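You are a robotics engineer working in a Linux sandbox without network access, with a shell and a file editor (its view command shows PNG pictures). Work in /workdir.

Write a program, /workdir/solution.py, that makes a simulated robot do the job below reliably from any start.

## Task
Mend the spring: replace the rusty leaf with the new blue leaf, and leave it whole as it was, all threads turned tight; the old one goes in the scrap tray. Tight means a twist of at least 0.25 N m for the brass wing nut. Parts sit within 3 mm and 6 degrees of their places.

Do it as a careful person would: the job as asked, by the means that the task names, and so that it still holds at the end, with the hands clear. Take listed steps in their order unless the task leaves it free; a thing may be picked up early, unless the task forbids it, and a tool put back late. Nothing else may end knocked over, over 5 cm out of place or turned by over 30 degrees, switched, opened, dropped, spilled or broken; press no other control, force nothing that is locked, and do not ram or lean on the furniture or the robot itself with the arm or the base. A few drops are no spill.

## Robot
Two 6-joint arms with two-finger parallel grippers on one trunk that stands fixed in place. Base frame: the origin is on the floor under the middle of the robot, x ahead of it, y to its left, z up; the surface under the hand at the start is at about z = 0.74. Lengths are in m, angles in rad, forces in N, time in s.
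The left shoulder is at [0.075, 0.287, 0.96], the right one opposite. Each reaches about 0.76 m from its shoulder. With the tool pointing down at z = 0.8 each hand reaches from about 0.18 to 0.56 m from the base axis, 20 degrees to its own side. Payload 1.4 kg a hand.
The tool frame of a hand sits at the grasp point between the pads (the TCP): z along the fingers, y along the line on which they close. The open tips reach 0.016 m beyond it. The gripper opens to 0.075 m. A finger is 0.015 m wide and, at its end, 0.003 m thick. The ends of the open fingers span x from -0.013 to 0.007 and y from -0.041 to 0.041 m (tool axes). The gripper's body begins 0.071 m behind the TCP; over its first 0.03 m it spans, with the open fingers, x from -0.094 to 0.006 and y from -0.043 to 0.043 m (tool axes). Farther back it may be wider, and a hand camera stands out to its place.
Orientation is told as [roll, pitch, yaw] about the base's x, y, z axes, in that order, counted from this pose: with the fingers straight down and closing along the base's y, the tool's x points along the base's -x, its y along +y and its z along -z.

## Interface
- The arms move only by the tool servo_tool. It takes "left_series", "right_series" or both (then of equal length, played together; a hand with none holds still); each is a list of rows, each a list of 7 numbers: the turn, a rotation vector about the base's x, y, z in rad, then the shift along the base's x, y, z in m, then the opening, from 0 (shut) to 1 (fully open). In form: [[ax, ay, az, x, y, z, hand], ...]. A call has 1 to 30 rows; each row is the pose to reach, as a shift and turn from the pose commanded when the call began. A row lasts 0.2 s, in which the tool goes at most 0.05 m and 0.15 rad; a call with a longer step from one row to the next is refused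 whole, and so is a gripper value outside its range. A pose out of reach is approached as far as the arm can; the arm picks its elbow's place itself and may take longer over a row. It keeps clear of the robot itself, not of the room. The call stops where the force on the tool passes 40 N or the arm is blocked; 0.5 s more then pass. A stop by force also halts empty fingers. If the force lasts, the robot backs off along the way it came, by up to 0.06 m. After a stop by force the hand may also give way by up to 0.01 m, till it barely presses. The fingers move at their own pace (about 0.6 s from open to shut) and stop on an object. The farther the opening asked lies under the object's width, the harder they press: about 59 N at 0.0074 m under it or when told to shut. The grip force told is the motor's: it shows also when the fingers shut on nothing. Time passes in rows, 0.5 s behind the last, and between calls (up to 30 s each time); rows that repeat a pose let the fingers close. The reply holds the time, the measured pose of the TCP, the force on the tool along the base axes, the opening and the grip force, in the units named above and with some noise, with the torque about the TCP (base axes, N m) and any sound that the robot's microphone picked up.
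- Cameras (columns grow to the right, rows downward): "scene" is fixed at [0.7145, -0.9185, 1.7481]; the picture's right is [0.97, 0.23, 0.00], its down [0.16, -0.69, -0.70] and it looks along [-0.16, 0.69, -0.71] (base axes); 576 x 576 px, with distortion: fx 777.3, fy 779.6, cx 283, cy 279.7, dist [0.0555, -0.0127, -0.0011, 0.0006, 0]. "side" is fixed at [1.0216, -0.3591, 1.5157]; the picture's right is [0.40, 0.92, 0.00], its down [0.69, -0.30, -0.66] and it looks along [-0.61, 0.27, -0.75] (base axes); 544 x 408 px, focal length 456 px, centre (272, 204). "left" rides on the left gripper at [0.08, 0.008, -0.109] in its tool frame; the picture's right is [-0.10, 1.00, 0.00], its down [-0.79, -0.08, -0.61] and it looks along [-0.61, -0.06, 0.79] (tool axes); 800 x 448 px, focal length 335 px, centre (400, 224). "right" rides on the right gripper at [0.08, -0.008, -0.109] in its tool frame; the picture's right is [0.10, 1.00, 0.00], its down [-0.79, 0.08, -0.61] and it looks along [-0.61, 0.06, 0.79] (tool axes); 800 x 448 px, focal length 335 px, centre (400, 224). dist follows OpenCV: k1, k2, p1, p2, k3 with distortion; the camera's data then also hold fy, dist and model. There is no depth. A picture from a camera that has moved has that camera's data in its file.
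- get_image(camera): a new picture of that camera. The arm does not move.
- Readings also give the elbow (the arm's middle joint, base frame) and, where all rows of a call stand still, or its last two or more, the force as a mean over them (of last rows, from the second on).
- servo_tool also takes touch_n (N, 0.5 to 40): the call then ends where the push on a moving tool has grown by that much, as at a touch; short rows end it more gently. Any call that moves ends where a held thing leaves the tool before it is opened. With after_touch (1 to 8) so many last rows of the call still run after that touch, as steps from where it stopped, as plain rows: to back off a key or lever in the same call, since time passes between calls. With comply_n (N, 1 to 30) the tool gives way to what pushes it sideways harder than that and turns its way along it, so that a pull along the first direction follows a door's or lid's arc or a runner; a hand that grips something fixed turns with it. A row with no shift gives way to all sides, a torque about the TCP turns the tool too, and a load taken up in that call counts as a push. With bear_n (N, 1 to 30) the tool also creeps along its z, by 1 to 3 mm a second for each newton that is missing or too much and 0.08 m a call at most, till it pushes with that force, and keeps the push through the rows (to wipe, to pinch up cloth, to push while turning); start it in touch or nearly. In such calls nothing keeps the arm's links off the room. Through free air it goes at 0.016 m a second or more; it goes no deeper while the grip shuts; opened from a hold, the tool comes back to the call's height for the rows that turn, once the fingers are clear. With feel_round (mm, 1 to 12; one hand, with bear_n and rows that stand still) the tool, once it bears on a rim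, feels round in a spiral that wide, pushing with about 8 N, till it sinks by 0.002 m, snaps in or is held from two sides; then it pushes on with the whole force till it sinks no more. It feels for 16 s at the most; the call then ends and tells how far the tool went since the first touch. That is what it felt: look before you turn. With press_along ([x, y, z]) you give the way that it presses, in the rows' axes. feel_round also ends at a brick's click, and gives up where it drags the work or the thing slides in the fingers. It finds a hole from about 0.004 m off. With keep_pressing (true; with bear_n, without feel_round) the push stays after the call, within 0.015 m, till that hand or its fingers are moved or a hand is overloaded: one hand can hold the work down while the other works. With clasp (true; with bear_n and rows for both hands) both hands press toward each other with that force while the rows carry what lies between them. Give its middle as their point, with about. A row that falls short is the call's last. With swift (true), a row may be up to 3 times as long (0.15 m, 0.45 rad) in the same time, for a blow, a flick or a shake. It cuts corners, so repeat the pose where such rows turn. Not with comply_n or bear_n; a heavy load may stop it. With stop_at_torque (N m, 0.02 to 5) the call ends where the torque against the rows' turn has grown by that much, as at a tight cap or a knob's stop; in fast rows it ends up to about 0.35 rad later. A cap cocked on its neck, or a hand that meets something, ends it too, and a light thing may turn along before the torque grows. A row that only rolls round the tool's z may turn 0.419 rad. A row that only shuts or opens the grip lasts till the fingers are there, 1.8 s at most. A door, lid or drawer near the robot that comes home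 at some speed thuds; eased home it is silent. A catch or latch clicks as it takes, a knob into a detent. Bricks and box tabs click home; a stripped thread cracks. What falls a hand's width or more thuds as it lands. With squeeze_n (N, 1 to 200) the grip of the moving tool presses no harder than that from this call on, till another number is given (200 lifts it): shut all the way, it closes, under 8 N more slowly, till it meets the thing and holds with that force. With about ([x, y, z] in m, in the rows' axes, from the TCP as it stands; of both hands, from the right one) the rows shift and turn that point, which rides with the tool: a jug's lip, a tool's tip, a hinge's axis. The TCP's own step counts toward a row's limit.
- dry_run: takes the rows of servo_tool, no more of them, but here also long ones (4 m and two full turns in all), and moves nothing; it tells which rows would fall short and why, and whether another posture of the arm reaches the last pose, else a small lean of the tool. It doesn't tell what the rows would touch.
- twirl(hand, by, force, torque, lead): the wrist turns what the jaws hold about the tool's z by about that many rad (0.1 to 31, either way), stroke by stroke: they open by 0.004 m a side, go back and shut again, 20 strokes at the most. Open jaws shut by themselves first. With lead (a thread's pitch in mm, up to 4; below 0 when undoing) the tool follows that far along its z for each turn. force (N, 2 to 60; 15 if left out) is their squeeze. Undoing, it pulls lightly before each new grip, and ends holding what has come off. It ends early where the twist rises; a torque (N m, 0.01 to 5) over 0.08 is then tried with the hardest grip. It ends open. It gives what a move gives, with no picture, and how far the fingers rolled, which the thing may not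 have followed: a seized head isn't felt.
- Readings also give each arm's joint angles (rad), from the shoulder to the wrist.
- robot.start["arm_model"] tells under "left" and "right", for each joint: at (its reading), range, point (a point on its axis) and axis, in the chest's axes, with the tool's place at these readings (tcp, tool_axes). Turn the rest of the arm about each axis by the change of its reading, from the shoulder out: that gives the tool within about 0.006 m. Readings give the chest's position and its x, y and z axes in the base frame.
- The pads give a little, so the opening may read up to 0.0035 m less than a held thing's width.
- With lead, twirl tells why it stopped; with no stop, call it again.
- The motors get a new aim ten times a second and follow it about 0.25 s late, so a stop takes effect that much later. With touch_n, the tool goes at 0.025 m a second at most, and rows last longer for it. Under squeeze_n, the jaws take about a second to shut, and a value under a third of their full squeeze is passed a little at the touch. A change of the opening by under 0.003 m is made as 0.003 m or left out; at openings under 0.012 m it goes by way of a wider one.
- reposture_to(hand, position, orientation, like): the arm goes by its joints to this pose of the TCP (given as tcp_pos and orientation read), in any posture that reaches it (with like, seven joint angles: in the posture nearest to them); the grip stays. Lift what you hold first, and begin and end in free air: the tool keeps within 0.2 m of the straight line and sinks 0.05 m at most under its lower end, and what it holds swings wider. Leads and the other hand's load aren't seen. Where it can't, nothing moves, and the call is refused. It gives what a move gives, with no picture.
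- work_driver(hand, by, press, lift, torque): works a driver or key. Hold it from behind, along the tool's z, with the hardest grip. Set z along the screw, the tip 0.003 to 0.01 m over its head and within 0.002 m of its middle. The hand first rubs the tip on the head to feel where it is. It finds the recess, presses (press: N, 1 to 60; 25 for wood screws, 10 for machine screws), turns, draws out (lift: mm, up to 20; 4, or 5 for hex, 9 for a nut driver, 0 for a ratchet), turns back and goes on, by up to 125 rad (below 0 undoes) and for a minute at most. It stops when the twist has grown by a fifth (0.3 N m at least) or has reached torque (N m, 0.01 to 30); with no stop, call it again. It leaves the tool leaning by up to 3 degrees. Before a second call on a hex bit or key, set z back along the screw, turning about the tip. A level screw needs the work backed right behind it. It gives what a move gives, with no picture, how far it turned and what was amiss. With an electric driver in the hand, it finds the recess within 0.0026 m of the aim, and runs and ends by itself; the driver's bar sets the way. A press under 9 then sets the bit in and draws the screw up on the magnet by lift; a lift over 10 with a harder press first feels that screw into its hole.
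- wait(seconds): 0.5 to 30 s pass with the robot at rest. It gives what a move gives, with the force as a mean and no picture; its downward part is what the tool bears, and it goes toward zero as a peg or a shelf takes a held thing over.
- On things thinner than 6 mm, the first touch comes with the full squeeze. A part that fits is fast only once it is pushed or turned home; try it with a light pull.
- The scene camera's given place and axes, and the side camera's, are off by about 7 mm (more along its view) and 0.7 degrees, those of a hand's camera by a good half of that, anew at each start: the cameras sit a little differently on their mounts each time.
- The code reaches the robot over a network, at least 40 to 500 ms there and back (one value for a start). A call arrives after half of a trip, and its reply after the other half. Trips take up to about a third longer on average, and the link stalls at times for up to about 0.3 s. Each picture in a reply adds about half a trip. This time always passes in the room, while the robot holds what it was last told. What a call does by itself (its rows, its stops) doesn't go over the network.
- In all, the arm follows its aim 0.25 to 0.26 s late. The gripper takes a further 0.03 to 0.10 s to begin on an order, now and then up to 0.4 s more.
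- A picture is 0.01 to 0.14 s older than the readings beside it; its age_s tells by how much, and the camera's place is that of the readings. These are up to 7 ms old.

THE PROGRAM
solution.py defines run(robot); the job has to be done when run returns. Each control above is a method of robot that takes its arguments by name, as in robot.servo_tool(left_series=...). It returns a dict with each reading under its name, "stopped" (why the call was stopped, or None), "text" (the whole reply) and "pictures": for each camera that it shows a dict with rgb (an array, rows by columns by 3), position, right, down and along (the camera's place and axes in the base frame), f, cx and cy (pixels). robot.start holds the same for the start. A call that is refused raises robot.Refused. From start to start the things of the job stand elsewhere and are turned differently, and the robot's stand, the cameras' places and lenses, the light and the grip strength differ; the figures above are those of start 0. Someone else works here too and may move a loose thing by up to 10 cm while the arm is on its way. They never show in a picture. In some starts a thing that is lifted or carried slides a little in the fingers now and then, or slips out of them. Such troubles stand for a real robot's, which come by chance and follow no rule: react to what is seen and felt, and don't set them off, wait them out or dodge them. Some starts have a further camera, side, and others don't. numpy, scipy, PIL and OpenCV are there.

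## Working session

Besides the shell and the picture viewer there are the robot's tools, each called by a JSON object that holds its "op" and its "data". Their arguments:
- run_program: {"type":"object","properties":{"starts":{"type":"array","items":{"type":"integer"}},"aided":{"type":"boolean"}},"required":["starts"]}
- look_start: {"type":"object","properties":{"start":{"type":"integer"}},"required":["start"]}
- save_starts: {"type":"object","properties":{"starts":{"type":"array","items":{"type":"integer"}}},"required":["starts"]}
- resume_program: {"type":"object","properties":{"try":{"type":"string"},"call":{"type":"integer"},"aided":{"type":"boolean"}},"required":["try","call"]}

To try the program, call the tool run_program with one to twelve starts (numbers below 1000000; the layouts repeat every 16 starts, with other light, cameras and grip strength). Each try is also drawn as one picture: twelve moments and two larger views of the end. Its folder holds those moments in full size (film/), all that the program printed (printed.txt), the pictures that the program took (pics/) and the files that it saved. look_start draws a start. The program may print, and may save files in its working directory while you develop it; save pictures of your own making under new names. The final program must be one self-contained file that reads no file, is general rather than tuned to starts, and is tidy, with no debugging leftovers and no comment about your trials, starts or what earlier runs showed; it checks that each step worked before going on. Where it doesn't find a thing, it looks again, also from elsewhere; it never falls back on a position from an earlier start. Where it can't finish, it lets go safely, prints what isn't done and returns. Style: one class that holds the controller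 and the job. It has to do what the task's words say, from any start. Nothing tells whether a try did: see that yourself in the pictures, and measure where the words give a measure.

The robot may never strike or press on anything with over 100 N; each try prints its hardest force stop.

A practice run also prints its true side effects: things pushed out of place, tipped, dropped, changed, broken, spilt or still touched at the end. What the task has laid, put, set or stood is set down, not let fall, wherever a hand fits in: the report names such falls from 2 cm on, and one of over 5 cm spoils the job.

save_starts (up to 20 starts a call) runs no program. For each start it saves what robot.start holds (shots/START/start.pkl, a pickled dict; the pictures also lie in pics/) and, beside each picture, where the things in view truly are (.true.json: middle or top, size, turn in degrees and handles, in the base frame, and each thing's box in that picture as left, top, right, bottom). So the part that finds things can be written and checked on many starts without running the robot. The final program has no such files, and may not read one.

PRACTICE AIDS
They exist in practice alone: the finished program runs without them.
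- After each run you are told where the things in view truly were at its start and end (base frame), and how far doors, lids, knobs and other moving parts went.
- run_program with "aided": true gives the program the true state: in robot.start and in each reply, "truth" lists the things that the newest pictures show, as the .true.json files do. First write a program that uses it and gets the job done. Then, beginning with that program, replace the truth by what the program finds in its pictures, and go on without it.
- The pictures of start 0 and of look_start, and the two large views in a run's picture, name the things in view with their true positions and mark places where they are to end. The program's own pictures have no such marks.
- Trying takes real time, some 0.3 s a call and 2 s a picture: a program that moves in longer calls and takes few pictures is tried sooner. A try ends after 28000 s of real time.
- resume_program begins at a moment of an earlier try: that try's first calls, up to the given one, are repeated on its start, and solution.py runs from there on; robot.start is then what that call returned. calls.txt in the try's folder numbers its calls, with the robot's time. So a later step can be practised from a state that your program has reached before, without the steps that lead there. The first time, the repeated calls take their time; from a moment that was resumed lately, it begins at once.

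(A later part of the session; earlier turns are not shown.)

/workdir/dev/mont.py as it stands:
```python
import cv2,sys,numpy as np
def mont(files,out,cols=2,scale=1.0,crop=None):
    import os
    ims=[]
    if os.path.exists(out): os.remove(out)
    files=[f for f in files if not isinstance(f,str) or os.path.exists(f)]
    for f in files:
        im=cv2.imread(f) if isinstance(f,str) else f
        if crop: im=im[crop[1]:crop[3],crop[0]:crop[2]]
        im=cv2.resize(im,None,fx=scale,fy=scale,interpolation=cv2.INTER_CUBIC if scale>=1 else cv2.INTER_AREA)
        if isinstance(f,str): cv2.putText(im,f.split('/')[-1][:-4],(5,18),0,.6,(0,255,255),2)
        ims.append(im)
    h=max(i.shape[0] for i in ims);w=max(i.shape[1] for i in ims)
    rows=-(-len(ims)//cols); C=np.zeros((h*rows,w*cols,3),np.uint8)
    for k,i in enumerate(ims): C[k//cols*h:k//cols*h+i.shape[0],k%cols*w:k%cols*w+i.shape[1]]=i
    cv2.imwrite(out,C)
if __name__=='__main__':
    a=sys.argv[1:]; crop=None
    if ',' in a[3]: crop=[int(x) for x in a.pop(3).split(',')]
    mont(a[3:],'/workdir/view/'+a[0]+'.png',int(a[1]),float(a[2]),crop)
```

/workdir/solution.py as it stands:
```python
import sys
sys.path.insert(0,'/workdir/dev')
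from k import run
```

```bash
cd /workdir; R=runs/044_start413; python3 dev/mont.py m 2 0.5 $R/ov_195_*.jpg $R/ov_202_*.jpg runs/044_start415/$(cd runs/044_start415; grep -A12 "=== step 5" log.txt | grep -o "fit [0-9]*_left short" | head -1 | sed 's/fit \([0-9]*\)_left.*/ov_\1_left.jpg/') ; grep -n "mount\|gripper" $R/log.txt | head; grep -h "gripper" runs/044_start4*/log.txt | cut -c1-120
```

```text
2:    fit  gripper n 580 score 0.00 agree 0.81 [0.1 -0.2 0.1 | 0.01 -0.10 -0.13] 0.2s
3:    fit  gripper n 556 score 0.00 agree 0.82 [-0.8 0.1 0.1 | 0.14 0.23 -0.28] 0.2s
    fit  gripper n 538 score 0.00 agree 0.81 [0.2 -0.7 0.2 | -0.42 0.07 0.43] 0.1s
    fit  gripper n 559 score 0.00 agree 0.80 [-0.2 -0.1 0.1 | 0.04 0.10 0.03] 0.1s
    fit  gripper n 586 score 0.00 agree 0.81 [0.5 -0.3 0.1 | -0.18 -0.22 -0.11] 0.1s
    fit  gripper n 556 score 0.00 agree 0.78 [0.6 -0.9 0.0 | -0.47 -0.14 0.43] 0.2s
    fit  gripper n 550 score 0.00 agree 0.81 [0.6 -0.5 0.2 | -0.25 -0.24 0.07] 0.1s
    fit  gripper n 537 score 0.00 agree 0.79 [-0.9 -1.1 0.0 | -0.59 0.32 -0.14] 0.2s
    fit  gripper n 564 score 0.00 agree 0.81 [-0.1 0.0 0.2 | 0.02 0.10 0.04] 0.1s
    fit  gripper n 563 score 0.00 agree 0.77 [-0.3 -0.9 -0.1 | -0.34 -0.04 -0.24] 0.1s
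    fit  gripper n 566 score 0.00 agree 0.81 [-0.1 0.4 -0.1 | 0.32 0.01 -0.10] 0.1s
    fit  gripper n 552 score 0.00 agree 0.77 [-0.1 -0.2 0.0 | 0.00 0.07 0.17] 0.1s
    fit  gripper n 580 score 0.00 agree 0.81 [0.1 -0.2 0.1 | 0.01 -0.10 -0.13] 0.2s
    fit  gripper n 556 score 0.00 agree 0.82 [-0.8 0.1 0.1 | 0.14 0.23 -0.28] 0.2s
    fit  gripper n 570 score 0.00 agree 0.83 [0.4 -0.1 -0.0 | 0.04 -0.22 -0.13] 0.2s
    fit  gripper n 605 score 0.00 agree 0.80 [-0.0 -0.2 0.2 | -0.04 0.12 0.32] 0.1s
    fit  gripper n 553 score 0.00 agree 0.82 [1.3 -0.2 0.3 | -0.08 -0.50 0.08] 0.1s
    fit  gripper n 594 score 0.00 agree 0.79 [-0.4 -0.3 -0.1 | -0.05 0.09 -0.31] 0.2s
```

View /workdir/view/m.png

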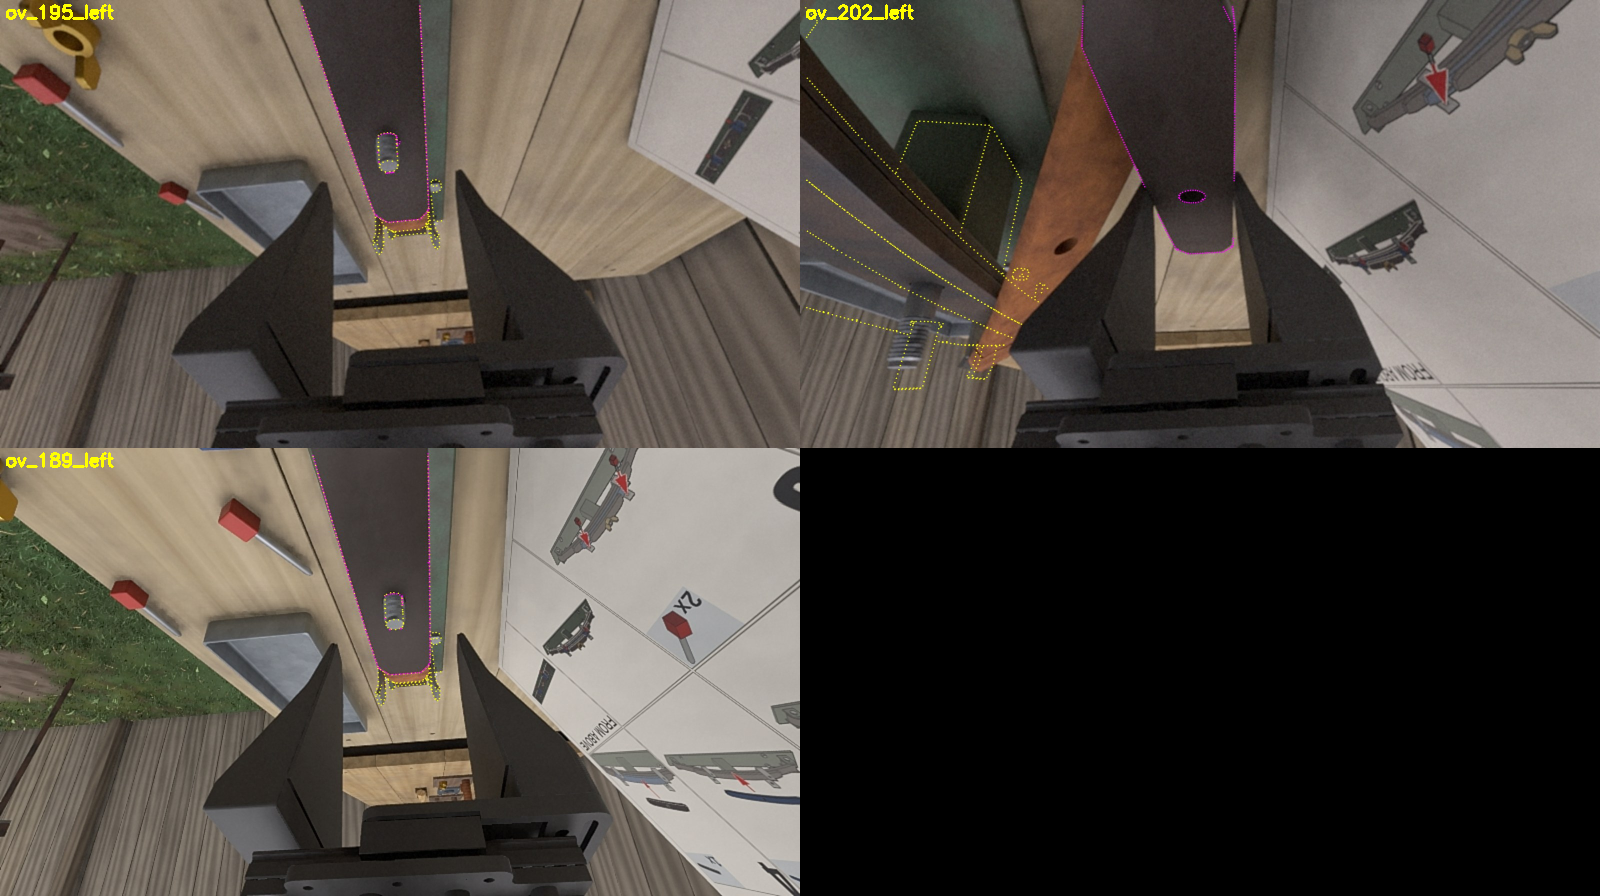

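```bash
cd /workdir; ls; wc -l src/*; cat dev/build.sh; cat dev/use.sh; cat dev/drop.txt; cat dev/from.txt
```

```text
dev
pics
runs
shots
sol_v1.py
solution.py
src
src_bak7
src_bak8
src_old
start0
view
  264 src/a_geo.py
  284 src/b_vis.py
  168 src/c_kin.py
  646 src/d_ctl.py
  444 src/e_job.py
 1806 total
cd /workdir; python3 - <<'P'
import glob
open('solution.py','w').write('\n\n\n'.join(open(f).read().strip('\n') for f in sorted(glob.glob('src/[abcd]*.py')))+'\n\n'+open('src/e_job.py').read().strip('\n')+'\n')
P
python3 -c "import solution" && wc -l solution.py; awk 'length>120{print FILENAME": "FNR": "length}' solution.py
printf "import sys\nsys.path.insert(0,'/workdir/dev')\nfrom $1 import run\n" > /workdir/solution.py
0 0
/workdir/runs/040_start307/cp_r165.pkl 4 6
/workdir/runs/040_start314/cp_4.pkl 4 6
```

```bash
cd /workdir; cat src/e_job*
```

```text
    # ------------------------------------------------------------ handling

    def sight(self, hand, name, reach):
        """Measure a part that is not in a hand, and search round its place if it has been moved."""
        view, part = self.look(hand), self.parts[name]
        if part.fitted:
            seen = self.measure_fitted(view, name)
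        else:
            before = part.pose
            seen = self.measure_lying(view, name, reach) and near(before, part.pose, reach + 2, 90)
            seen = seen or self.find_loose([view], name, before[:2, 3], 140, part.floor)
        if not seen:
            self.forget(name)
        require(seen, f"the {name} is not where it was")

    def give_up(self, name):
        """Where there is no way to take a part, it is looked for anew at the next try."""
        self.forget(name)
        require(False, f"no hand can get at the {name}")

    def grasp(self, name, plan, opening=None):
        """Take hold of a part. plan() gives the hand, the grip and its purpose, and is asked again if the part moved."""
        part = self.parts[name]
        for _ in range(5):
            self.find(name)
            hand, pinched, purpose = plan() or self.give_up(name)
            arm, planned = self.arms[hand], part.pose
            self.park(*(other for other in HANDS if other != hand))
            arm.opening = arm.let_go = opening or part.opening
            self.travel(hand, shift(z=24 if part.fitted else 70) @ part.pose @ pinched, 4.0 if part.fitted else 12.0)
            self.sight(hand, name, 30)
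            if not part.fitted and near(part.pose, planned, 10, 8):
                self.move(hand, shift(z=24) @ part.pose @ pinched, tolerance=4.0)
                self.sight(hand, name, 6)
            if near(part.pose, planned, 10, 25 if name == "nut" else 8):
                break
        else:
            require(False, f"the {name} doesn't stay in its place")
        if opening:
            self.move(hand, shift(z=20) @ part.pose @ pinched, tolerance=(1.5, 1.5, 3))
        self.move(hand, part.pose @ pinched, tolerance=(2, 2, 1.2), stride=8.0)
        self.set_opening(hand, 0)
        # The jaws centre the part between them; along their faces it stays as it lay.
        part.pose = nudge(inv(pinched), gap(inv(pinched), inv(self.tool(hand)) @ part.pose) * (1, 0, 1, 0, 1, 0))
        arm.held, arm.grasped = name, part.pose
        if not self.holding(hand):
            self.take_readings(self.robot.wait(seconds=1.0))
        require(self.holding(hand), f"the {name} is not well between the fingers")
        return hand, purpose

    def holding(self, hand):
        arm = self.arms[hand]
        return abs(arm.width - self.parts[arm.held].width) < 2.5

    def release(self, hand):
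        arm = self.arms[hand]
        part = self.parts[arm.held]
        part.pose, arm.held, arm.load = self.place_of(arm.held), None, 0.0
        self.set_opening(hand, arm.let_go)

    def rise(self, hand, height=35.0):
        self.move(hand, shift(z=height) @ self.tool(hand), stride=10.0)

    def aim_held(self, hand, pose):
        """The tool's pose that puts the held part at this pose."""
        return pose @ inv(self.parts[self.arms[hand].held].pose)

    def lift_out(self, hand):
        """Draw the held part out of the spring, or lift it off the table."""
        arm = self.arms[hand]
        part = self.parts[arm.held]
        arm.load = part.weight
        self.move(hand, (part.way_out if part.fitted else shift(z=35)) @ self.tool(hand), stride=5.0)
        part.fitted, part.floor = False, 0.0

    def creep(self, hand, goal, along, step, aside=(0, 0), sway=0.0):
        """Inch the held part along a line to the goal. Tells whether it got there.

        After each step the hand steers back to the line, or sways round it, and where the part sticks it
        pushes a little harder.
        """
        arm, aim = self.arms[hand], self.aim_held(hand, goal)
        across, sag, behind = np.array([(1, 0, 0), np.cross(along, (1, 0, 0))]), arm.sag, 0.0
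        left = wanted = gap(self.tool(hand), aim)[:3] @ along
        for k in range(30):
            if left < 1 or behind > 9 + 2 * step:
                break
            wanted = max(min(left - step, wanted), 0)
            offset = aside + sway * k * np.array([np.cos(2.4 * k), np.sin(2.4 * k)])
            self.press(hand, shift(*(offset @ across - wanted * along)) @ aim)
            self.take_up(hand)
            left = gap(self.tool(hand), aim)[:3] @ along
            behind += left - wanted
        arm.sag, arm.lead = sag, np.clip(arm.lead + arm.sag - sag, -JOINT_FRICTION, JOINT_FRICTION)
        return left < 1

    def seek(self, hand, mouth, along, depth):
        """Bring the held part to where it meets a hole or the bolt, and feel it in by this depth."""
        arm, part = self.arms[hand], self.parts[self.arms[hand].held]
        for aside in AIMS:
            self.move(hand, self.aim_held(hand, shift(*-5 * along) @ mouth), tolerance=2.5, stride=6.0)
            self.measure_held(hand)
            in_hand = part.pose
            self.creep(hand, shift(*-0.5 * along) @ mouth, along, 4, aside)
            sunk = self.creep(hand, shift(*(depth + 2) * along) @ mouth, along, 1.5, aside, 0.13)
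            self.press(hand, self.tool(hand))
            camera, place = self.measure_held(hand).pose, self.place_of(arm.held)
            off, ray = gap(mouth, place)[:3], gap(camera, place)[:3]
            if sunk and off @ along > depth and norm(np.cross(off, along)) < 4:
                part.pose, part.fitted = in_hand, True
                return
            if abs(off @ along) < depth:
                # The touch tells how far the part is from the camera.
                place = shift(*-ray * np.clip(off @ along, -2, 2) / (ray @ along)) @ place
                arm.grasped = part.pose = inv(self.tool(hand)) @ place
        require(False, f"the {arm.held} doesn't go in")

    def set_down(self, hand, goal):
        """Lower the held part till the support bears it, let go, and see that it stays."""
        arm, name = self.arms[hand], self.arms[hand].held
        self.creep(hand, shift(z=3) @ goal, DOWN, 6, sway=0.1)
        require(self.place_of(name)[2, 3] < goal[2, 3] + 16, f"the {name} doesn't come down")
        arm.load = 0.0
        self.press(hand, self.aim_held(hand, shift(z=-2) @ goal))
        self.release(hand)
        self.rise(hand)
        self.sight(hand, name, 10)

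    def lay(self, hand, goal):
        self.travel(hand, self.aim_held(hand, shift(z=25) @ goal))
        self.measure_held(hand)
        self.set_down(hand, goal)

    def drag(self, name):
        part = self.parts[name]
        if part.fitted or part.floor:
            self.give_up(name)
        hand, way = self.grasp(name, partial(self.plan_drag, name), part.width + DRAG_PLAY)
        arm = self.arms[hand]
        arm.load = part.weight * 125 / (125 + norm(part.pose[:3, 3]))
        self.move(hand, *(self.aim_held(hand, shift(z=DRAG_LIFT) @ pose) for pose in way), stride=8.0)
        self.set_down(hand, way[-1])

    def free(self, name):
        """Slide a leaf out from under what keeps it from being lifted."""
        for _ in range(6):
            self.find(name)
            if self.choose(name, self.destinations(name)) or self.choose(name, *self.free_spots(name)):
                return
            self.drag(name)
        require(False, f"the {name} can't be got free")

    def plan_pick(self, name, goals, costs=0.0):
        """As choose, with a deeper grip where the part lies on the table."""
        part, plan = self.parts[name], self.choose(name, goals, costs)
        if plan and "leaf" in name and self.upright(name) and not part.fitted:
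            plan[1] = shift(z=5.7 - min(9, part.rest[2, 3] - 2.5)) @ plan[1]
        return plan

    def plan_aside(self, name):
        spot = self.parts[name].spot
        return (spot is not None and self.plan_pick(name, spot[None])) or self.plan_pick(name, *self.free_spots(name))

    def put_aside(self, name):
        hand, goal = self.grasp(name, partial(self.plan_aside, name))
        self.lift_out(hand)
        self.lay(hand, goal)
        self.parts[name].spot = None

    def lay_aside(self, hand):
        """Find a place for the part in the hand, and lay it there."""
        name = self.arms[hand].held
        plan = self.plan_aside(name)
        require(plan, f"there is no room for the {name}")
        self.travel(hand, self.aim_held(hand, shift(z=30) @ plan[2]))
        self.set_down(hand, plan[2])
        self.parts[name].spot = None

    def fetch(self, name):
        """Pick a part up with a grip that gets it to its destination, by way of other places if need be."""
        for _ in range(6):
            self.find(name)
            if self.choose(name, self.destinations(name)):
                hand, goal = self.grasp(name, lambda: self.plan_pick(name, self.destinations(name)))
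                self.lift_out(hand)
                if name != "nut" or self.upright(name):
                    return hand, goal
                self.lay(hand, goal)
            elif self.plan_aside(name):
                self.put_aside(name)
            else:
                self.drag(name)
        require(False, f"the {name} can't be brought to its place")

    # ------------------------------------------------------------ the nut

    def on_nut(self, yaw, height):
        return shift(z=height) @ turn("z", yaw) @ self.strokes.grip

    def sweep(self, start, end, height):
        """Tool poses that turn the nut from one yaw to another and follow its thread."""
        yaws = np.linspace(start, end, int(abs(end - start) / 7) + 2)[1:]
        return [self.on_nut(yaw, height + (yaw - start) / 360 * NUT_PITCH) for yaw in yaws]

    def grip_nut(self, begin, sense):
        """Grip the nut's hub across its wings, as near to the yaw begin as they allow. Gives the yaw and the height."""
        nut = self.parts["nut"]

        def plan():
            yaw = begin + sense * max((sense * (heading(nut.pose) - begin) + 25) % 180 - 25, 0)
            return self.strokes.hand, inv(nut.pose) @ self.on_nut(yaw, nut.pose[2, 3]), yaw

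        return self.grasp("nut", plan)[1], self.place_of("nut")[2, 3]

    def unscrew(self):
        hand, nut = self.strokes.hand, self.parts["nut"]
        for _ in range(24):
            self.find("nut")
            if not nut.fitted:
                self.take_off("nut")
                return
            yaw, height = self.grip_nut(self.strokes.low, 1)
            self.press(hand, *self.sweep(yaw, self.strokes.high, height + 1), stride=30.0)
            if height > 97:
                self.press(hand, self.on_nut(self.strokes.high, height + 25))
                if self.place_of("nut")[2, 3] > height + 12:
                    nut.fitted = False
                    self.measure_held(hand)
                    self.lay_aside(hand)
                    return
                self.press(hand, self.on_nut(self.strokes.high, height))
            self.release(hand)
            nut.pose[2, 3] = height + NUT_PITCH / 2
        require(False, "the nut doesn't come off")

    def twist(self, hand):
        """The torque with which the resting hand turns the nut clockwise."""
        self.take_readings(self.robot.wait(seconds=0.5))
        return self.reply[hand + "_moment"][2]

    def screw_on(self):
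        hand, nut, low = self.strokes.hand, self.parts["nut"], self.strokes.low
        for _ in range(30):
            self.find("nut")
            if nut.fitted:
                yaw, height = self.grip_nut(self.strokes.high, -1)
            else:
                self.fetch("nut")
                goal = level(0, 0, BOLT_TOP, heading(self.on_nut(self.strokes.high, 0) @ nut.pose))[0]
                self.travel(hand, self.aim_held(hand, shift(z=20) @ goal))
                self.seek(hand, goal, DOWN, 3.2)
                yaw, height = self.strokes.high, 96
            stop = self.drive(hand, *self.sweep(yaw, low, height - 1), stop_at_torque=0.35)
            require(self.holding(hand), "the nut has slipped out")
            if stop and self.tighten(hand):
                return
            self.release(hand)
            nut.pose[2, 3] = max(height - NUT_PITCH / 2, 92)
        require(False, "the nut doesn't get tight")

    def tighten(self, hand):
        """Turn the seated nut on in small steps. Tells whether it got tight before the stroke ran out."""
        low, height = self.strokes.low, self.place_of("nut")[2, 3]
        reached, twist = low + (heading(self.tool(hand) @ inv(self.strokes.grip)) - low + 90) % 360 - 90, 0
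        for yaw in np.arange(reached - 4, low - 16, -4):
            self.press(hand, self.on_nut(yaw, height - 1))
            twist = self.twist(hand)
            if twist > NUT_TIGHT:
                break
        if twist < 0.7 * NUT_TIGHT:
            return False
        self.press(hand, self.tool(hand))
        self.release(hand)
        self.rise(hand)
        self.sight(hand, "nut", 0)
        require(self.parts["nut"].pose[2, 3] < 93.5, "the nut jams above its seat")
        return True

    # ------------------------------------------------------------ the job

    def survey(self):
        pictures = self.robot.start["pictures"]
        for hand in HANDS:
            self.calibrate_mount(hand, pictures[hand])
        require(self.find_stand(pictures), "the spring is nowhere to be seen")
        for hand in HANDS:
            self.look(hand, pictures[hand])
        views = self.survey_views()
        require(views[0].sure, "the spring is not where it seemed to be")
        for name in ("blue leaf", "tray"):
            self.find_loose(views, name, (0, -50), 430)
            self.find(name)

    def make_room(self):
        """Get the blue leaf to where it can be lifted, and keep a spot for each part that comes off."""
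        self.free("blue leaf")
        self.plan_strokes()
        for name in ("rusty leaf", "short leaf", "nut", "left pin", "right pin"):
            if name != "rusty leaf" or not self.choose(name, self.destinations(name)):
                self.parts[name].spot = (self.choose(name, *self.free_spots(name)) or [None])[-1]

    def take_off(self, name):
        self.find(name)
        if self.parts[name].fitted or self.parts[name].floor:
            self.put_aside(name)

    def scrap(self):
        name, tray = "rusty leaf", self.parts["tray"]
        self.find("tray")
        self.find(name)
        if self.in_tray(name):
            return
        hand, goal = self.fetch(name)
        inside = inv(tray.pose) @ goal
        self.travel(hand, self.aim_held(hand, shift(z=45) @ goal))
        view = self.measure_held(hand)
        if not (self.measure_lying(view, "tray", 10) or self.find_loose([view], "tray", tray.pose[:2, 3], 140)):
            self.lay_aside(hand)
            self.forget("tray")
            require(False, "the tray is not where it was")
        self.move(hand, self.aim_held(hand, shift(z=35) @ tray.pose @ inside))
        self.set_down(hand, tray.pose @ inside)
        require(self.in_tray(name), "the rusty leaf is not in the tray")

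    def stack(self, name):
        hand, goal = self.fetch(name)
        part, mouth = self.parts[name], shift(z=BOLT_TOP + LEAF_THICKNESS - goal[2, 3]) @ goal
        # Over the bolt the leaf hides the spring from the camera, so the hand first looks from beside it.
        self.travel(hand, self.aim_held(hand, shift(y=-55, z=15) @ mouth))
        self.measure_held(hand)
        self.seek(hand, mouth, DOWN, 5)
        self.set_down(hand, goal)
        require(near(part.pose, goal, 4, 3), f"the {name} doesn't sit in its place")

    def push_home(self, hand):
        """Push a pin that is in the near hole on through the far one, at other angles if it misses that."""
        name = self.arms[hand].held
        home = self.parts[name].home
        for pitch, yaw in 2 * AIMS[2:]:
            goal = shift(home[0, 3], -20, PIN_HOLE_Z) @ turn("x", pitch) @ turn("z", yaw) @ shift(y=PIN_HOME_Y + 20)
            self.creep(hand, shift(y=-12) @ goal, INWARD, 7)
            self.creep(hand, goal, INWARD, 3, sway=0.13)
            self.press(hand, self.aim_held(hand, goal), push=8 * INWARD)
            if self.place_of(name)[1, 3] > PIN_HOME_Y - 2.5:
                break
            self.press(hand, self.aim_held(hand, shift(y=-16) @ goal))
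        self.press(hand, self.aim_held(hand, home), push=3 * INWARD)
        self.release(hand)
        self.rise(hand)

    def inspect_pin(self, name):
        """Look at a pin from along the spring, where it shows how far it is in."""
        yaws, leans = np.array(list(product(range(-60, 241, 15), (0, 12, 25, 35)))).T
        tools = np.array([shift(self.parts[name].home[0, 3], -30, 145) @ turn("z", yaw)
                          @ grip((-25 - 1.7 * lean, 0, 0), 0, lean) for yaw, lean in zip(yaws, leans)])
        hand = self.take_post(tools, 8 * np.sin(np.radians(yaws)) ** 2 + leans / 30)
        require(hand, f"no camera can get a view of the {name}")
        self.sight(hand, name, 0)

    def insert(self, name):
        part = self.parts[name]
        mouth = shift(part.home[0, 3], PIN_MOUTH_Y, PIN_HOLE_Z)
        for _ in range(3):
            self.find(name)
            if part.fitted:
                hand = self.grasp(name, partial(self.choose, name, part.home[None], start=part.home))[0]
            else:
                hand = self.fetch(name)[0]
                self.travel(hand, self.aim_held(hand, shift(y=-14) @ mouth))
                self.seek(hand, mouth, INWARD, 7)
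            self.push_home(hand)
            self.inspect_pin(name)
            if near(part.pose, part.home, 1.8, 4.5):
                return
        require(near(part.pose, part.home, 2.8, 45), f"the {name} is not home")

    def steps(self):
        return [("look the bench over", self.survey),
                ("make room", self.make_room),
                ("take out the left pin", partial(self.take_off, "left pin")),
                ("take out the right pin", partial(self.take_off, "right pin")),
                ("take off the nut", self.unscrew),
                ("take off the short leaf", partial(self.take_off, "short leaf")),
                ("put the rusty leaf in the tray", self.scrap),
                ("put on the blue leaf", partial(self.stack, "blue leaf")),
                ("put on the short leaf", partial(self.stack, "short leaf")),
                ("screw the nut tight", self.screw_on),
                ("put in the left pin", partial(self.insert, "left pin")),
                ("put in the right pin", partial(self.insert, "right pin")),
                ("move the hands clear", partial(self.park, *HANDS))]

    def recover(self):
        """After a trouble, leave both hands empty and clear of the work."""
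        self.take_readings(self.robot.wait(seconds=1.0))
        for hand, arm in self.arms.items():
            name = arm.held
            if name and self.holding(hand) and not self.parts[name].fitted:
                self.rise(hand, 15)
                self.lay_aside(hand)
            elif name:
                self.release(hand)
                self.forget(name)
            if not arm.parked and self.sightings and self.tool(hand)[2, 3] < 150:
                self.drive(hand, shift(z=35) @ self.tool(hand), stride=10.0)

    def let_go(self):
        """Lower whatever is still in a hand onto what lies below it, and open."""
        for hand, arm in self.arms.items():
            if arm.held:
                name, place = arm.held, self.place_of(arm.held)
                self.attempt(partial(self.creep, hand, shift(z=-place[2, 3]) @ place, DOWN, 8))
                self.release(hand)
                self.forget(name)
                self.rise(hand)

    def attempt(self, action):
        try:
            action()
        except Exception as trouble:
            print("Trouble:", trouble)
            return False
        return True

    def mend(self):
        """Do the steps in their order, and try each a few times."""
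        steps, troubles = self.steps(), 0
        while steps and troubles < 12:
            self.daring = min(troubles // 2, 1)
            if self.attempt(steps[0][1]):
                steps, troubles = steps[1:], 0
            else:
                troubles += 1
                if not any(self.attempt(self.recover) for _ in range(2)):
                    self.attempt(self.let_go)
        if steps:
            self.attempt(partial(self.park, *HANDS))
            print("Not done:", "; ".join(title for title, _ in steps))
        else:
            print("The spring is mended.")


def run(robot):
    SpringMender(robot).mend()
```

```bash
cd /workdir; sed -n 1,330p src/d_ctl.py
```

```text
# ---------------------------------------------------------------- the things of the job

def loose_part(shape, home, lies, fitted=True, weight=0.0, **fitting):
    """A thing of the job. Its pose counts from the tool while it is held, and is None while unknown.

    On the spring, freedom bounds the steps that it can make from its home, play tells how far from there to
    look for it, and way_out how it comes off. Each way in which it can lie loose, the usual one first, has
    its rest pose, grips with their costs for carrying it, and handles for dragging it.
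    """
    return SimpleNamespace(shape=shape, home=home, lies=lies, fitted=fitted, pose=home if fitted else None, floor=0.0,
                           spot=None, last_seen=shift(y=-120), weight=weight, fitters=HANDS, **lies[0], **fitting)


def leaf_part(half_length, material, top, rest_height, fitted=True):
    """A leaf is held across its middle, whether it lies arch up or on its back."""
    handles = [((x, 0), yaw) for x in (0, -35, 35, -65, 65, -100, 100) for yaw in (0, 180) if abs(x) < half_length - 15]
    lies = [dict(rest=rest, width=35.0, opening=53.0, handles=handles,
                 grips=[(lean / 25, inv(rest) @ pinch((0, 0, height), yaw, lean))
                        for yaw in (0, 180) for lean in (0, 10, 18, 25, 31, 36, 40)])
            for rest, height in ((shift(z=rest_height), rest_height - 5.7), (turn("x", 180), 2.3))]
    return loose_part(leaf_solid(half_length, material), shift(z=top), lies, fitted, 0.043 * half_length,
                      way_out=shift(z=35), freedom=np.outer((-4, 4), (0, 0, 0, 0, 0, 1)),
                      play=[spread((0.7, 0.7, 1), (0.7, 0.7, 3)), spread((1, 1, 10), (3, 3, 8)),
                            spread((10, 6, 12), (5, 6, 8))])


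def pin_part(x):
    lie = dict(rest=shift(z=7), width=13.0, opening=31.0, handles=[((0, 9), 90), ((0, 9), -90)],
               grips=[(abs(lean - 30) / 10, pinch((0, 6, -4.5), 90, lean)) for lean in (25, 30, 35, 40)])
    return loose_part(pin_solid(), shift(x, PIN_HOME_Y, 82.5) @ turn("x", 1.8), [lie],
                      way_out=shift(y=-65), freedom=np.outer((-40, 0), (0, 1, 0, 0, 0, 0)),
                      play=[spread((0.5, 2, 0.4), (0.7, 3, 1)), spread((1, 25, 1), 3)])


def nut_part():
    """The nut is held by its hub while it is upright, and by the tips of its wings while it is tipped over."""
    lies = [dict(rest=np.eye(4), width=20.0, opening=62.0, grips=[],
                 handles=[((0, 0), yaw) for yaw in (-20, 0, 20, 160, 180, 200)])]
    for rest in (tipped_nut(123), tipped_nut(90, 20), tipped_nut(90, -20)):
        wing = carry(rest, np.array([0, 0, 15]))[1]
        lies.append(dict(rest=rest, width=48.0, opening=66.0, handles=[((0, wing), 90), ((0, wing), -90)],
                         grips=[(0.0, inv(rest) @ pinch((0, wing + lean / 14, 2), 90 * side, lean * side))
                                for side in (1, -1) for lean in (-30, -15, 0, 15, 30, 37, 43)]))
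    return loose_part(nut_solid(), shift(z=92), lies, way_out=shift(z=30),
                      freedom=np.array([(0, 0, 0, 0, 0, -4), (0, 0, 10, 0, 0, 4)]),
                      play=[spread((0.3, 0.3, 1.5), (0.5, 0.5, 10)), spread((0.5, 0.5, 4), (1, 1, 50)),
                            spread((1.5, 1.5, 3), (8, 8, 40))])


def require(condition, trouble):
    if not condition:
        raise RuntimeError(trouble)


class SpringMender:
    """Steers the arms by what the cameras see, and does the job with them."""

    def __init__(self, robot):
        self.robot = robot
        self.arms = {hand: read_arm(robot.start, hand) for hand in HANDS}
        self.base = np.eye(4)
        self.sightings = []
        self.woods = {}
        self.daring = 0.0
        self.votes = np.zeros((2, len(AXES[0]), len(AXES[1])))
        self.take_readings(robot.start)
        self.parts = {
            "stand": loose_part(stand_solid(), np.eye(4), [dict(rest=np.eye(4))]),
            "rusty leaf": leaf_part(130, RUST, 84, 17.4),
            "short leaf": leaf_part(85, DARK, 92, 11.2),
            "blue leaf": leaf_part(130, BLUE, 84, 17.4, fitted=False),
            "nut": nut_part(),
            "left pin": pin_part(-CLIP_X),
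            "right pin": pin_part(CLIP_X),
            "tray": loose_part(tray_solid(), None, [dict(rest=np.eye(4))], fitted=False)}

    # ------------------------------------------------------------ where the hands are

    def take_readings(self, reply):
        self.reply = reply
        for hand, arm in self.arms.items():
            arm.width = reply[hand + "_grip_width"] * 1000
            self.set_joints(hand, reading_pose(reply, hand), np.array(reply[hand + "_joint angles"])[arm.real])

    def set_joints(self, hand, reading, guess):
        arm = self.arms[hand]
        joints = inverse(arm, reading, guess, 0.3)
        arm.travel += norm(joints - arm.joints)
        arm.joints = joints

    def node(self, hand, joints):
        """A posture of an arm, with the tool's pose as the motors tell it."""
        arm = self.arms[hand]
        pose, jacobian = forward(arm, joints)
        pose = self.base @ pose
        return SimpleNamespace(hand=hand, joints=joints, load=arm.load, pose=pose,
                               travel=arm.travel + norm(joints - arm.joints),
                               basis=error_basis(pose, np.kron(np.eye(2), self.base[:3, :3]) @ jacobian))

    def shared_error(self, node, others):
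        bases = np.array([other.basis for other in others])
        return np.einsum("af,nf,nbf->anb", node.basis, error_variances(node, others), bases).reshape(6, -1)

    def learn(self, node, true_pose, covariance):
        """Add a sighting to the Gaussian process that tells how far the motors' readings are off."""
        node.error, node.noise = gap(node.pose, true_pose), covariance + spread(0.1, 0.03)
        self.sightings = self.sightings[:10] + self.sightings[10:][-110:] + [node]
        gram = np.vstack([self.shared_error(each, self.sightings) for each in self.sightings])
        for i, each in enumerate(self.sightings):
            gram[6 * i:6 * i + 6, 6 * i:6 * i + 6] += each.noise
        self.precision = inv(gram)
        weights = self.precision @ np.concatenate([each.error for each in self.sightings])
        self.terms = np.array([w @ each.basis for w, each in zip(weights.reshape(-1, 6), self.sightings)])

    def error_terms(self, node):
        if not self.sightings:
            return np.zeros(node.basis.shape[1])
        return (error_variances(node, self.sightings) * self.terms).sum(0)

    def doubt(self, node):
        covariance = self.shared_error(node, [node])
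        if self.sightings:
            shared = self.shared_error(node, self.sightings)
            covariance = covariance - shared @ self.precision @ shared.T
        return (covariance + covariance.T) / 2

    def robot_frame(self):
        """Where the robot's base stands, by all sightings so far."""
        return nudge(np.eye(4), self.error_terms(self.node("left", self.arms["left"].joints))[:6]) @ self.base

    def tool(self, hand, joints=None):
        """The true pose of the tool, now or at other joint angles."""
        node = self.node(hand, self.arms[hand].joints if joints is None else joints)
        return nudge(node.pose, node.basis @ self.error_terms(node))

    def joints_for(self, hand, goal, joints):
        """The joint angles, near the given ones, that truly bring the tool to the goal."""
        for _ in range(4):
            before, node = joints, self.node(hand, joints)
            reading = inv(self.base) @ nudge(goal, -node.basis @ self.error_terms(node))
            joints = inverse(self.arms[hand], reading, joints)
            if np.abs(joints - before).max() < 0.004:
                break
        return joints

    # ------------------------------------------------------------ moving

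    def play(self, hand, commands, **options):
        """Send the arm through these joint angles. Tells why it stopped, if it did."""
        arm = self.arms[hand]
        while commands:
            commands, start = in_short_steps(arm, [arm.command, *commands]), forward(arm, arm.command)[0]
            steps = [gap(start, forward(arm, joints)[0]) for joints in commands[:30]]
            rows = [[*step[3:].tolist(), *(step[:3] / 1000).tolist(), arm.opening / FULL_OPENING] for step in steps]
            self.take_readings(self.robot.servo_tool(**{hand + "_series": rows}, **options))
            if self.reply["stopped"]:
                arm.command, arm.lead = arm.joints, -arm.sag
                return self.reply["stopped"]
            arm.command = arm.joints + commands[-1] - arm.aim if self.fell_short() else commands[len(rows) - 1]
            commands = commands[30:]
        return None

    def fell_short(self):
        return "out of reach" in self.reply["text"]

    def drive(self, hand, *goals, stride=30.0, push=(0, 0, 0), **options):
        """Go through the goals in straight lines, leading each joint by its friction, its sag and the force on it."""
        arm = self.arms[hand]
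        arm.parked, force = False, np.add(push, (0, 0, arm.load)) @ self.base[:3, :3]
        pose, joints, commands = self.tool(hand), arm.joints, []
        for goal in goals:
            way = gap(pose, goal)
            count = max(int(max(norm(way[:3]) / stride, norm(way[3:]) / 0.13)) + 1, 3 // len(goals))
            for share in np.arange(1, count + 1) / count:
                arm.aim = self.joints_for(hand, nudge(pose, way * share), joints)
                arm.lead, joints = friction_lead(arm.lead, arm.aim - joints), arm.aim
                command = arm.aim + arm.lead + arm.sag + force @ forward(arm, joints)[1][:3] / JOINT_STIFFNESS
                commands.append(np.clip(command, *arm.limits))
            pose = goal
        return self.play(hand, commands + commands[-1:], **options)

    def press(self, hand, *goals, stride=4.0, push=(0, 0, 0)):
        """Drive toward a pose that something may keep the hand from, and push on that with a force."""
        stop = self.drive(hand, *goals, stride=stride, push=push)
        require(not stop, stop)

    def take_up(self, hand):
        """Add to the joints' lead what they fell short by in the last move."""
        arm = self.arms[hand]
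        short = np.clip(arm.aim - arm.joints, -0.03, 0.03) * (not self.fell_short())
        arm.sag, arm.lead = arm.sag + 0.2 * short, arm.lead + 0.7 * short

    def move(self, hand, *goals, tolerance=12.0, stride=30.0):
        """Drive through free air, then correct the last pose till it is within the tolerance."""
        arm = self.arms[hand]
        sag, misses = arm.sag, []
        while len(misses) < 10:
            self.press(hand, *(goals[-1:] if misses else goals), stride=stride)
            off = gap(self.tool(hand), goals[-1])
            misses.append(norm(off[:3]))
            force = norm(np.add(self.reply[hand + "_force"], (0, 0, arm.load)))
            if force > 6 and len(misses) > 2 and min(misses[-3:]) > 4:
                arm.sag, arm.lead = sag, arm.lead + arm.sag - sag
                break
            self.take_up(hand)
            if norm(off[:3] / tolerance) < 1 and norm(off[3:]) < 0.015 + 0.004 * np.max(tolerance):
                return
        require(misses[-1] < 15, f"something is in the {hand} hand's way")

    def set_opening(self, hand, opening):
        arm = self.arms[hand]
        arm.opening = float(opening)
        self.play(hand, [arm.command])

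    def route(self, hand, goal):
        """Tool poses on the way to the goal, in an arc over the work and round what stands higher."""
        arm, start, robot = self.arms[hand], self.tool(hand), self.robot_frame()
        way = gap(start, goal)
        count = int(max(norm(way[:2]) / 22, norm(way[3:]) / 0.11)) + 2
        direct = np.array([self.tool(hand, joints) for joints in
                           np.linspace(arm.joints, self.joints_for(hand, goal, arm.zero), count)])
        direct[:, 2, 3], share = np.linspace((start[2, 3], 0), (goal[2, 3], 1), count).T
        points, field = hand_points(hand, max(arm.opening, arm.width)), overhead(self.obstacles(arm.held))
        if arm.held:
            points = np.vstack([points, carry(self.parts[arm.held].pose, self.parts[arm.held].shape.points)])
        routes = []
        for bulge, angle in [(0, 0), *product((35, 70, 110), np.arange(8) * np.pi / 4)]:
            route = direct.copy()
            route[:, :2, 3] += np.outer(np.minimum(2 - np.abs(4 * share - 2), 1), (np.cos(angle), np.sin(angle))) * bulge
            heights, low = route[:, 2, 3], np.ones(count, bool)
            enough = np.minimum(clearance(field, level(0, 0, np.maximum(180 - heights, 0), 0) @ route, points) - 1, 18)
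            while low.any():
                low[low] = clearance(field, route[low], points) < enough[low]
                heights[low] += 6
            arch = np.minimum(np.maximum.accumulate(heights), np.maximum.accumulate(heights[::-1])[::-1])
            heights[:] = np.maximum(heights, np.minimum(ndimage.maximum_filter1d(arch, 5), 185))
            for _ in range(12):
                beyond = np.isinf(strain(arm, inv(robot) @ route))
                inward = carry(robot, arm.points[0])[:2] - route[beyond, :2, 3]
                route[beyond, :2, 3] += 3 * inward / norm(inward, axis=1)[:, None]
            crowded = (np.maximum(18 - clearance(field, route, points), 0) ** 2).sum()
            routes.append((crowded + bulge / 2 + 100 * beyond.sum(), route))
            if crowded < 15:
                break
        return min(routes, key=lambda each: each[0])[1]

    def travel(self, hand, goal, tolerance=12.0):
        self.move(hand, *self.route(hand, goal), goal, tolerance=tolerance)

    def park(self, *hands):
        for hand in hands:
            if not self.arms[hand].parked:
                self.travel(hand, self.robot_frame() @ grip((275, 365 if hand == "left" else -365, 1000), 0, 3), 25.0)
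                self.arms[hand].parked = True

    # ------------------------------------------------------------ seeing

    def place_of(self, name):
        for hand, arm in self.arms.items():
            if arm.held == name:
                return self.tool(hand) @ self.parts[name].pose
        return self.parts[name].pose

    def bodies(self, view):
        """All that is known to stand before the camera, in its frame."""
        bodies = {name: (part.shape, inv(view.pose) @ self.place_of(name))
                  for name, part in self.parts.items() if part.pose is not None}
        bodies["trunk"] = (TRUNK, inv(view.pose) @ self.robot_frame())
        if view.camera in HANDS:
            arm = self.arms[view.camera]
            bodies["gripper"] = (gripper_solid(view.camera, arm.width), inv(arm.mount))
        return bodies

    def picture(self, camera):
        return self.robot.get_image(camera=camera)["pictures"][camera]

    def calibrate_mount(self, hand, picture):
        """Find how the camera sits on its hand from the outline of the open fingers."""
        arm, view = self.arms[hand], read_picture(picture)
        arm.told_mount = inv(forward(arm, arm.joints)[0]) @ view.told
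        shape = gripper_solid(hand, arm.width)
        view.size = view.size - (0, 18)
        points, across = outline(view, {"gripper": (shape, inv(arm.told_mount))}, ["gripper"], 3.0)
        bright = np.maximum(np.clip((view.shade.mean(2) - 135) / 25, 0, 1), 1 - view.maps[DARK] * 3).clip(0, 1)
        best = np.zeros(3)
        for span, blur in ((12, 5), (3, 2), (1, 1)):
            grid = np.stack(np.meshgrid(*[np.linspace(-span, span, 13)] * 3), -1).reshape(-1, 3)
            offsets = best + grid * (0.8, 0.8, 1.5)
            image, pixels = cv2.GaussianBlur(bright, (0, 0), blur), project(view, points + offsets[:, None])
            contrast = pick(image, pixels + 1.5 * blur * across) - pick(image, pixels - 1.5 * blur * across)
            best = offsets[contrast.mean(1).argmax()]
        anchor = shift(*best)
        result = fit(view, {"gripper": (shape, anchor @ inv(arm.told_mount))}, ["gripper"], anchor, spread(3, 0.45))
        arm.mount = arm.told_mount @ inv(anchor @ nudge(np.eye(4), result.step))
        return result.agreement > 0.4

    def find_stand(self, pictures):
        """Set the frame of the stand from the picture that shows the whole spring best."""
        whole = {name: (part.shape, part.pose) for name, part in self.parts.items() if part.fitted}
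        found = []
        for camera, picture in pictures.items():
            view = read_picture(picture)
            view.pose, self.woods[camera] = shift(z=-TABLE_HEIGHT) @ view.told, view.wood
            place, score = spot(view, whole, (450, 0), 450)
            found.append((score * (0.75 if camera in HANDS else 1), place))
        score, place = max(found, key=lambda each: each[0])
        self.base, self.sightings = inv(shift(z=TABLE_HEIGHT) @ place), []
        return score > 0.17

    def look(self, camera, picture=None):
        """Take a picture, and measure the camera's pose by the spring wherever that shows in it."""
        view = read_picture(picture or self.picture(camera), self.woods[camera])
        view.camera = camera
        if camera in HANDS:
            arm = self.arms[camera]
            self.set_joints(camera, view.told @ inv(arm.told_mount), arm.joints)
            node, pivot = self.node(camera, arm.joints), self.tool(camera)
            view.pose, covariance = pivot @ arm.mount, 2 * self.doubt(node) + spread(1.5, 0.5)
        else:
            pivot, covariance = np.eye(4), spread((20, 20, 12), (0.8, 0.8, 2.5))
            view.pose = self.robot_frame() @ view.told
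        bodies, anchor = self.bodies(view), shift(*pivot[:3, 3])
        world = [name for name in bodies if name not in ("gripper", *(arm.held for arm in self.arms.values()))]
        result = fit(view, bodies, [name for name in world if name in self.parts and self.parts[name].fitted],
                     inv(view.pose) @ anchor, covariance, world)
        view.sure = result.agreement > 0.45 and len(result.points) > 200
        if view.sure:
```

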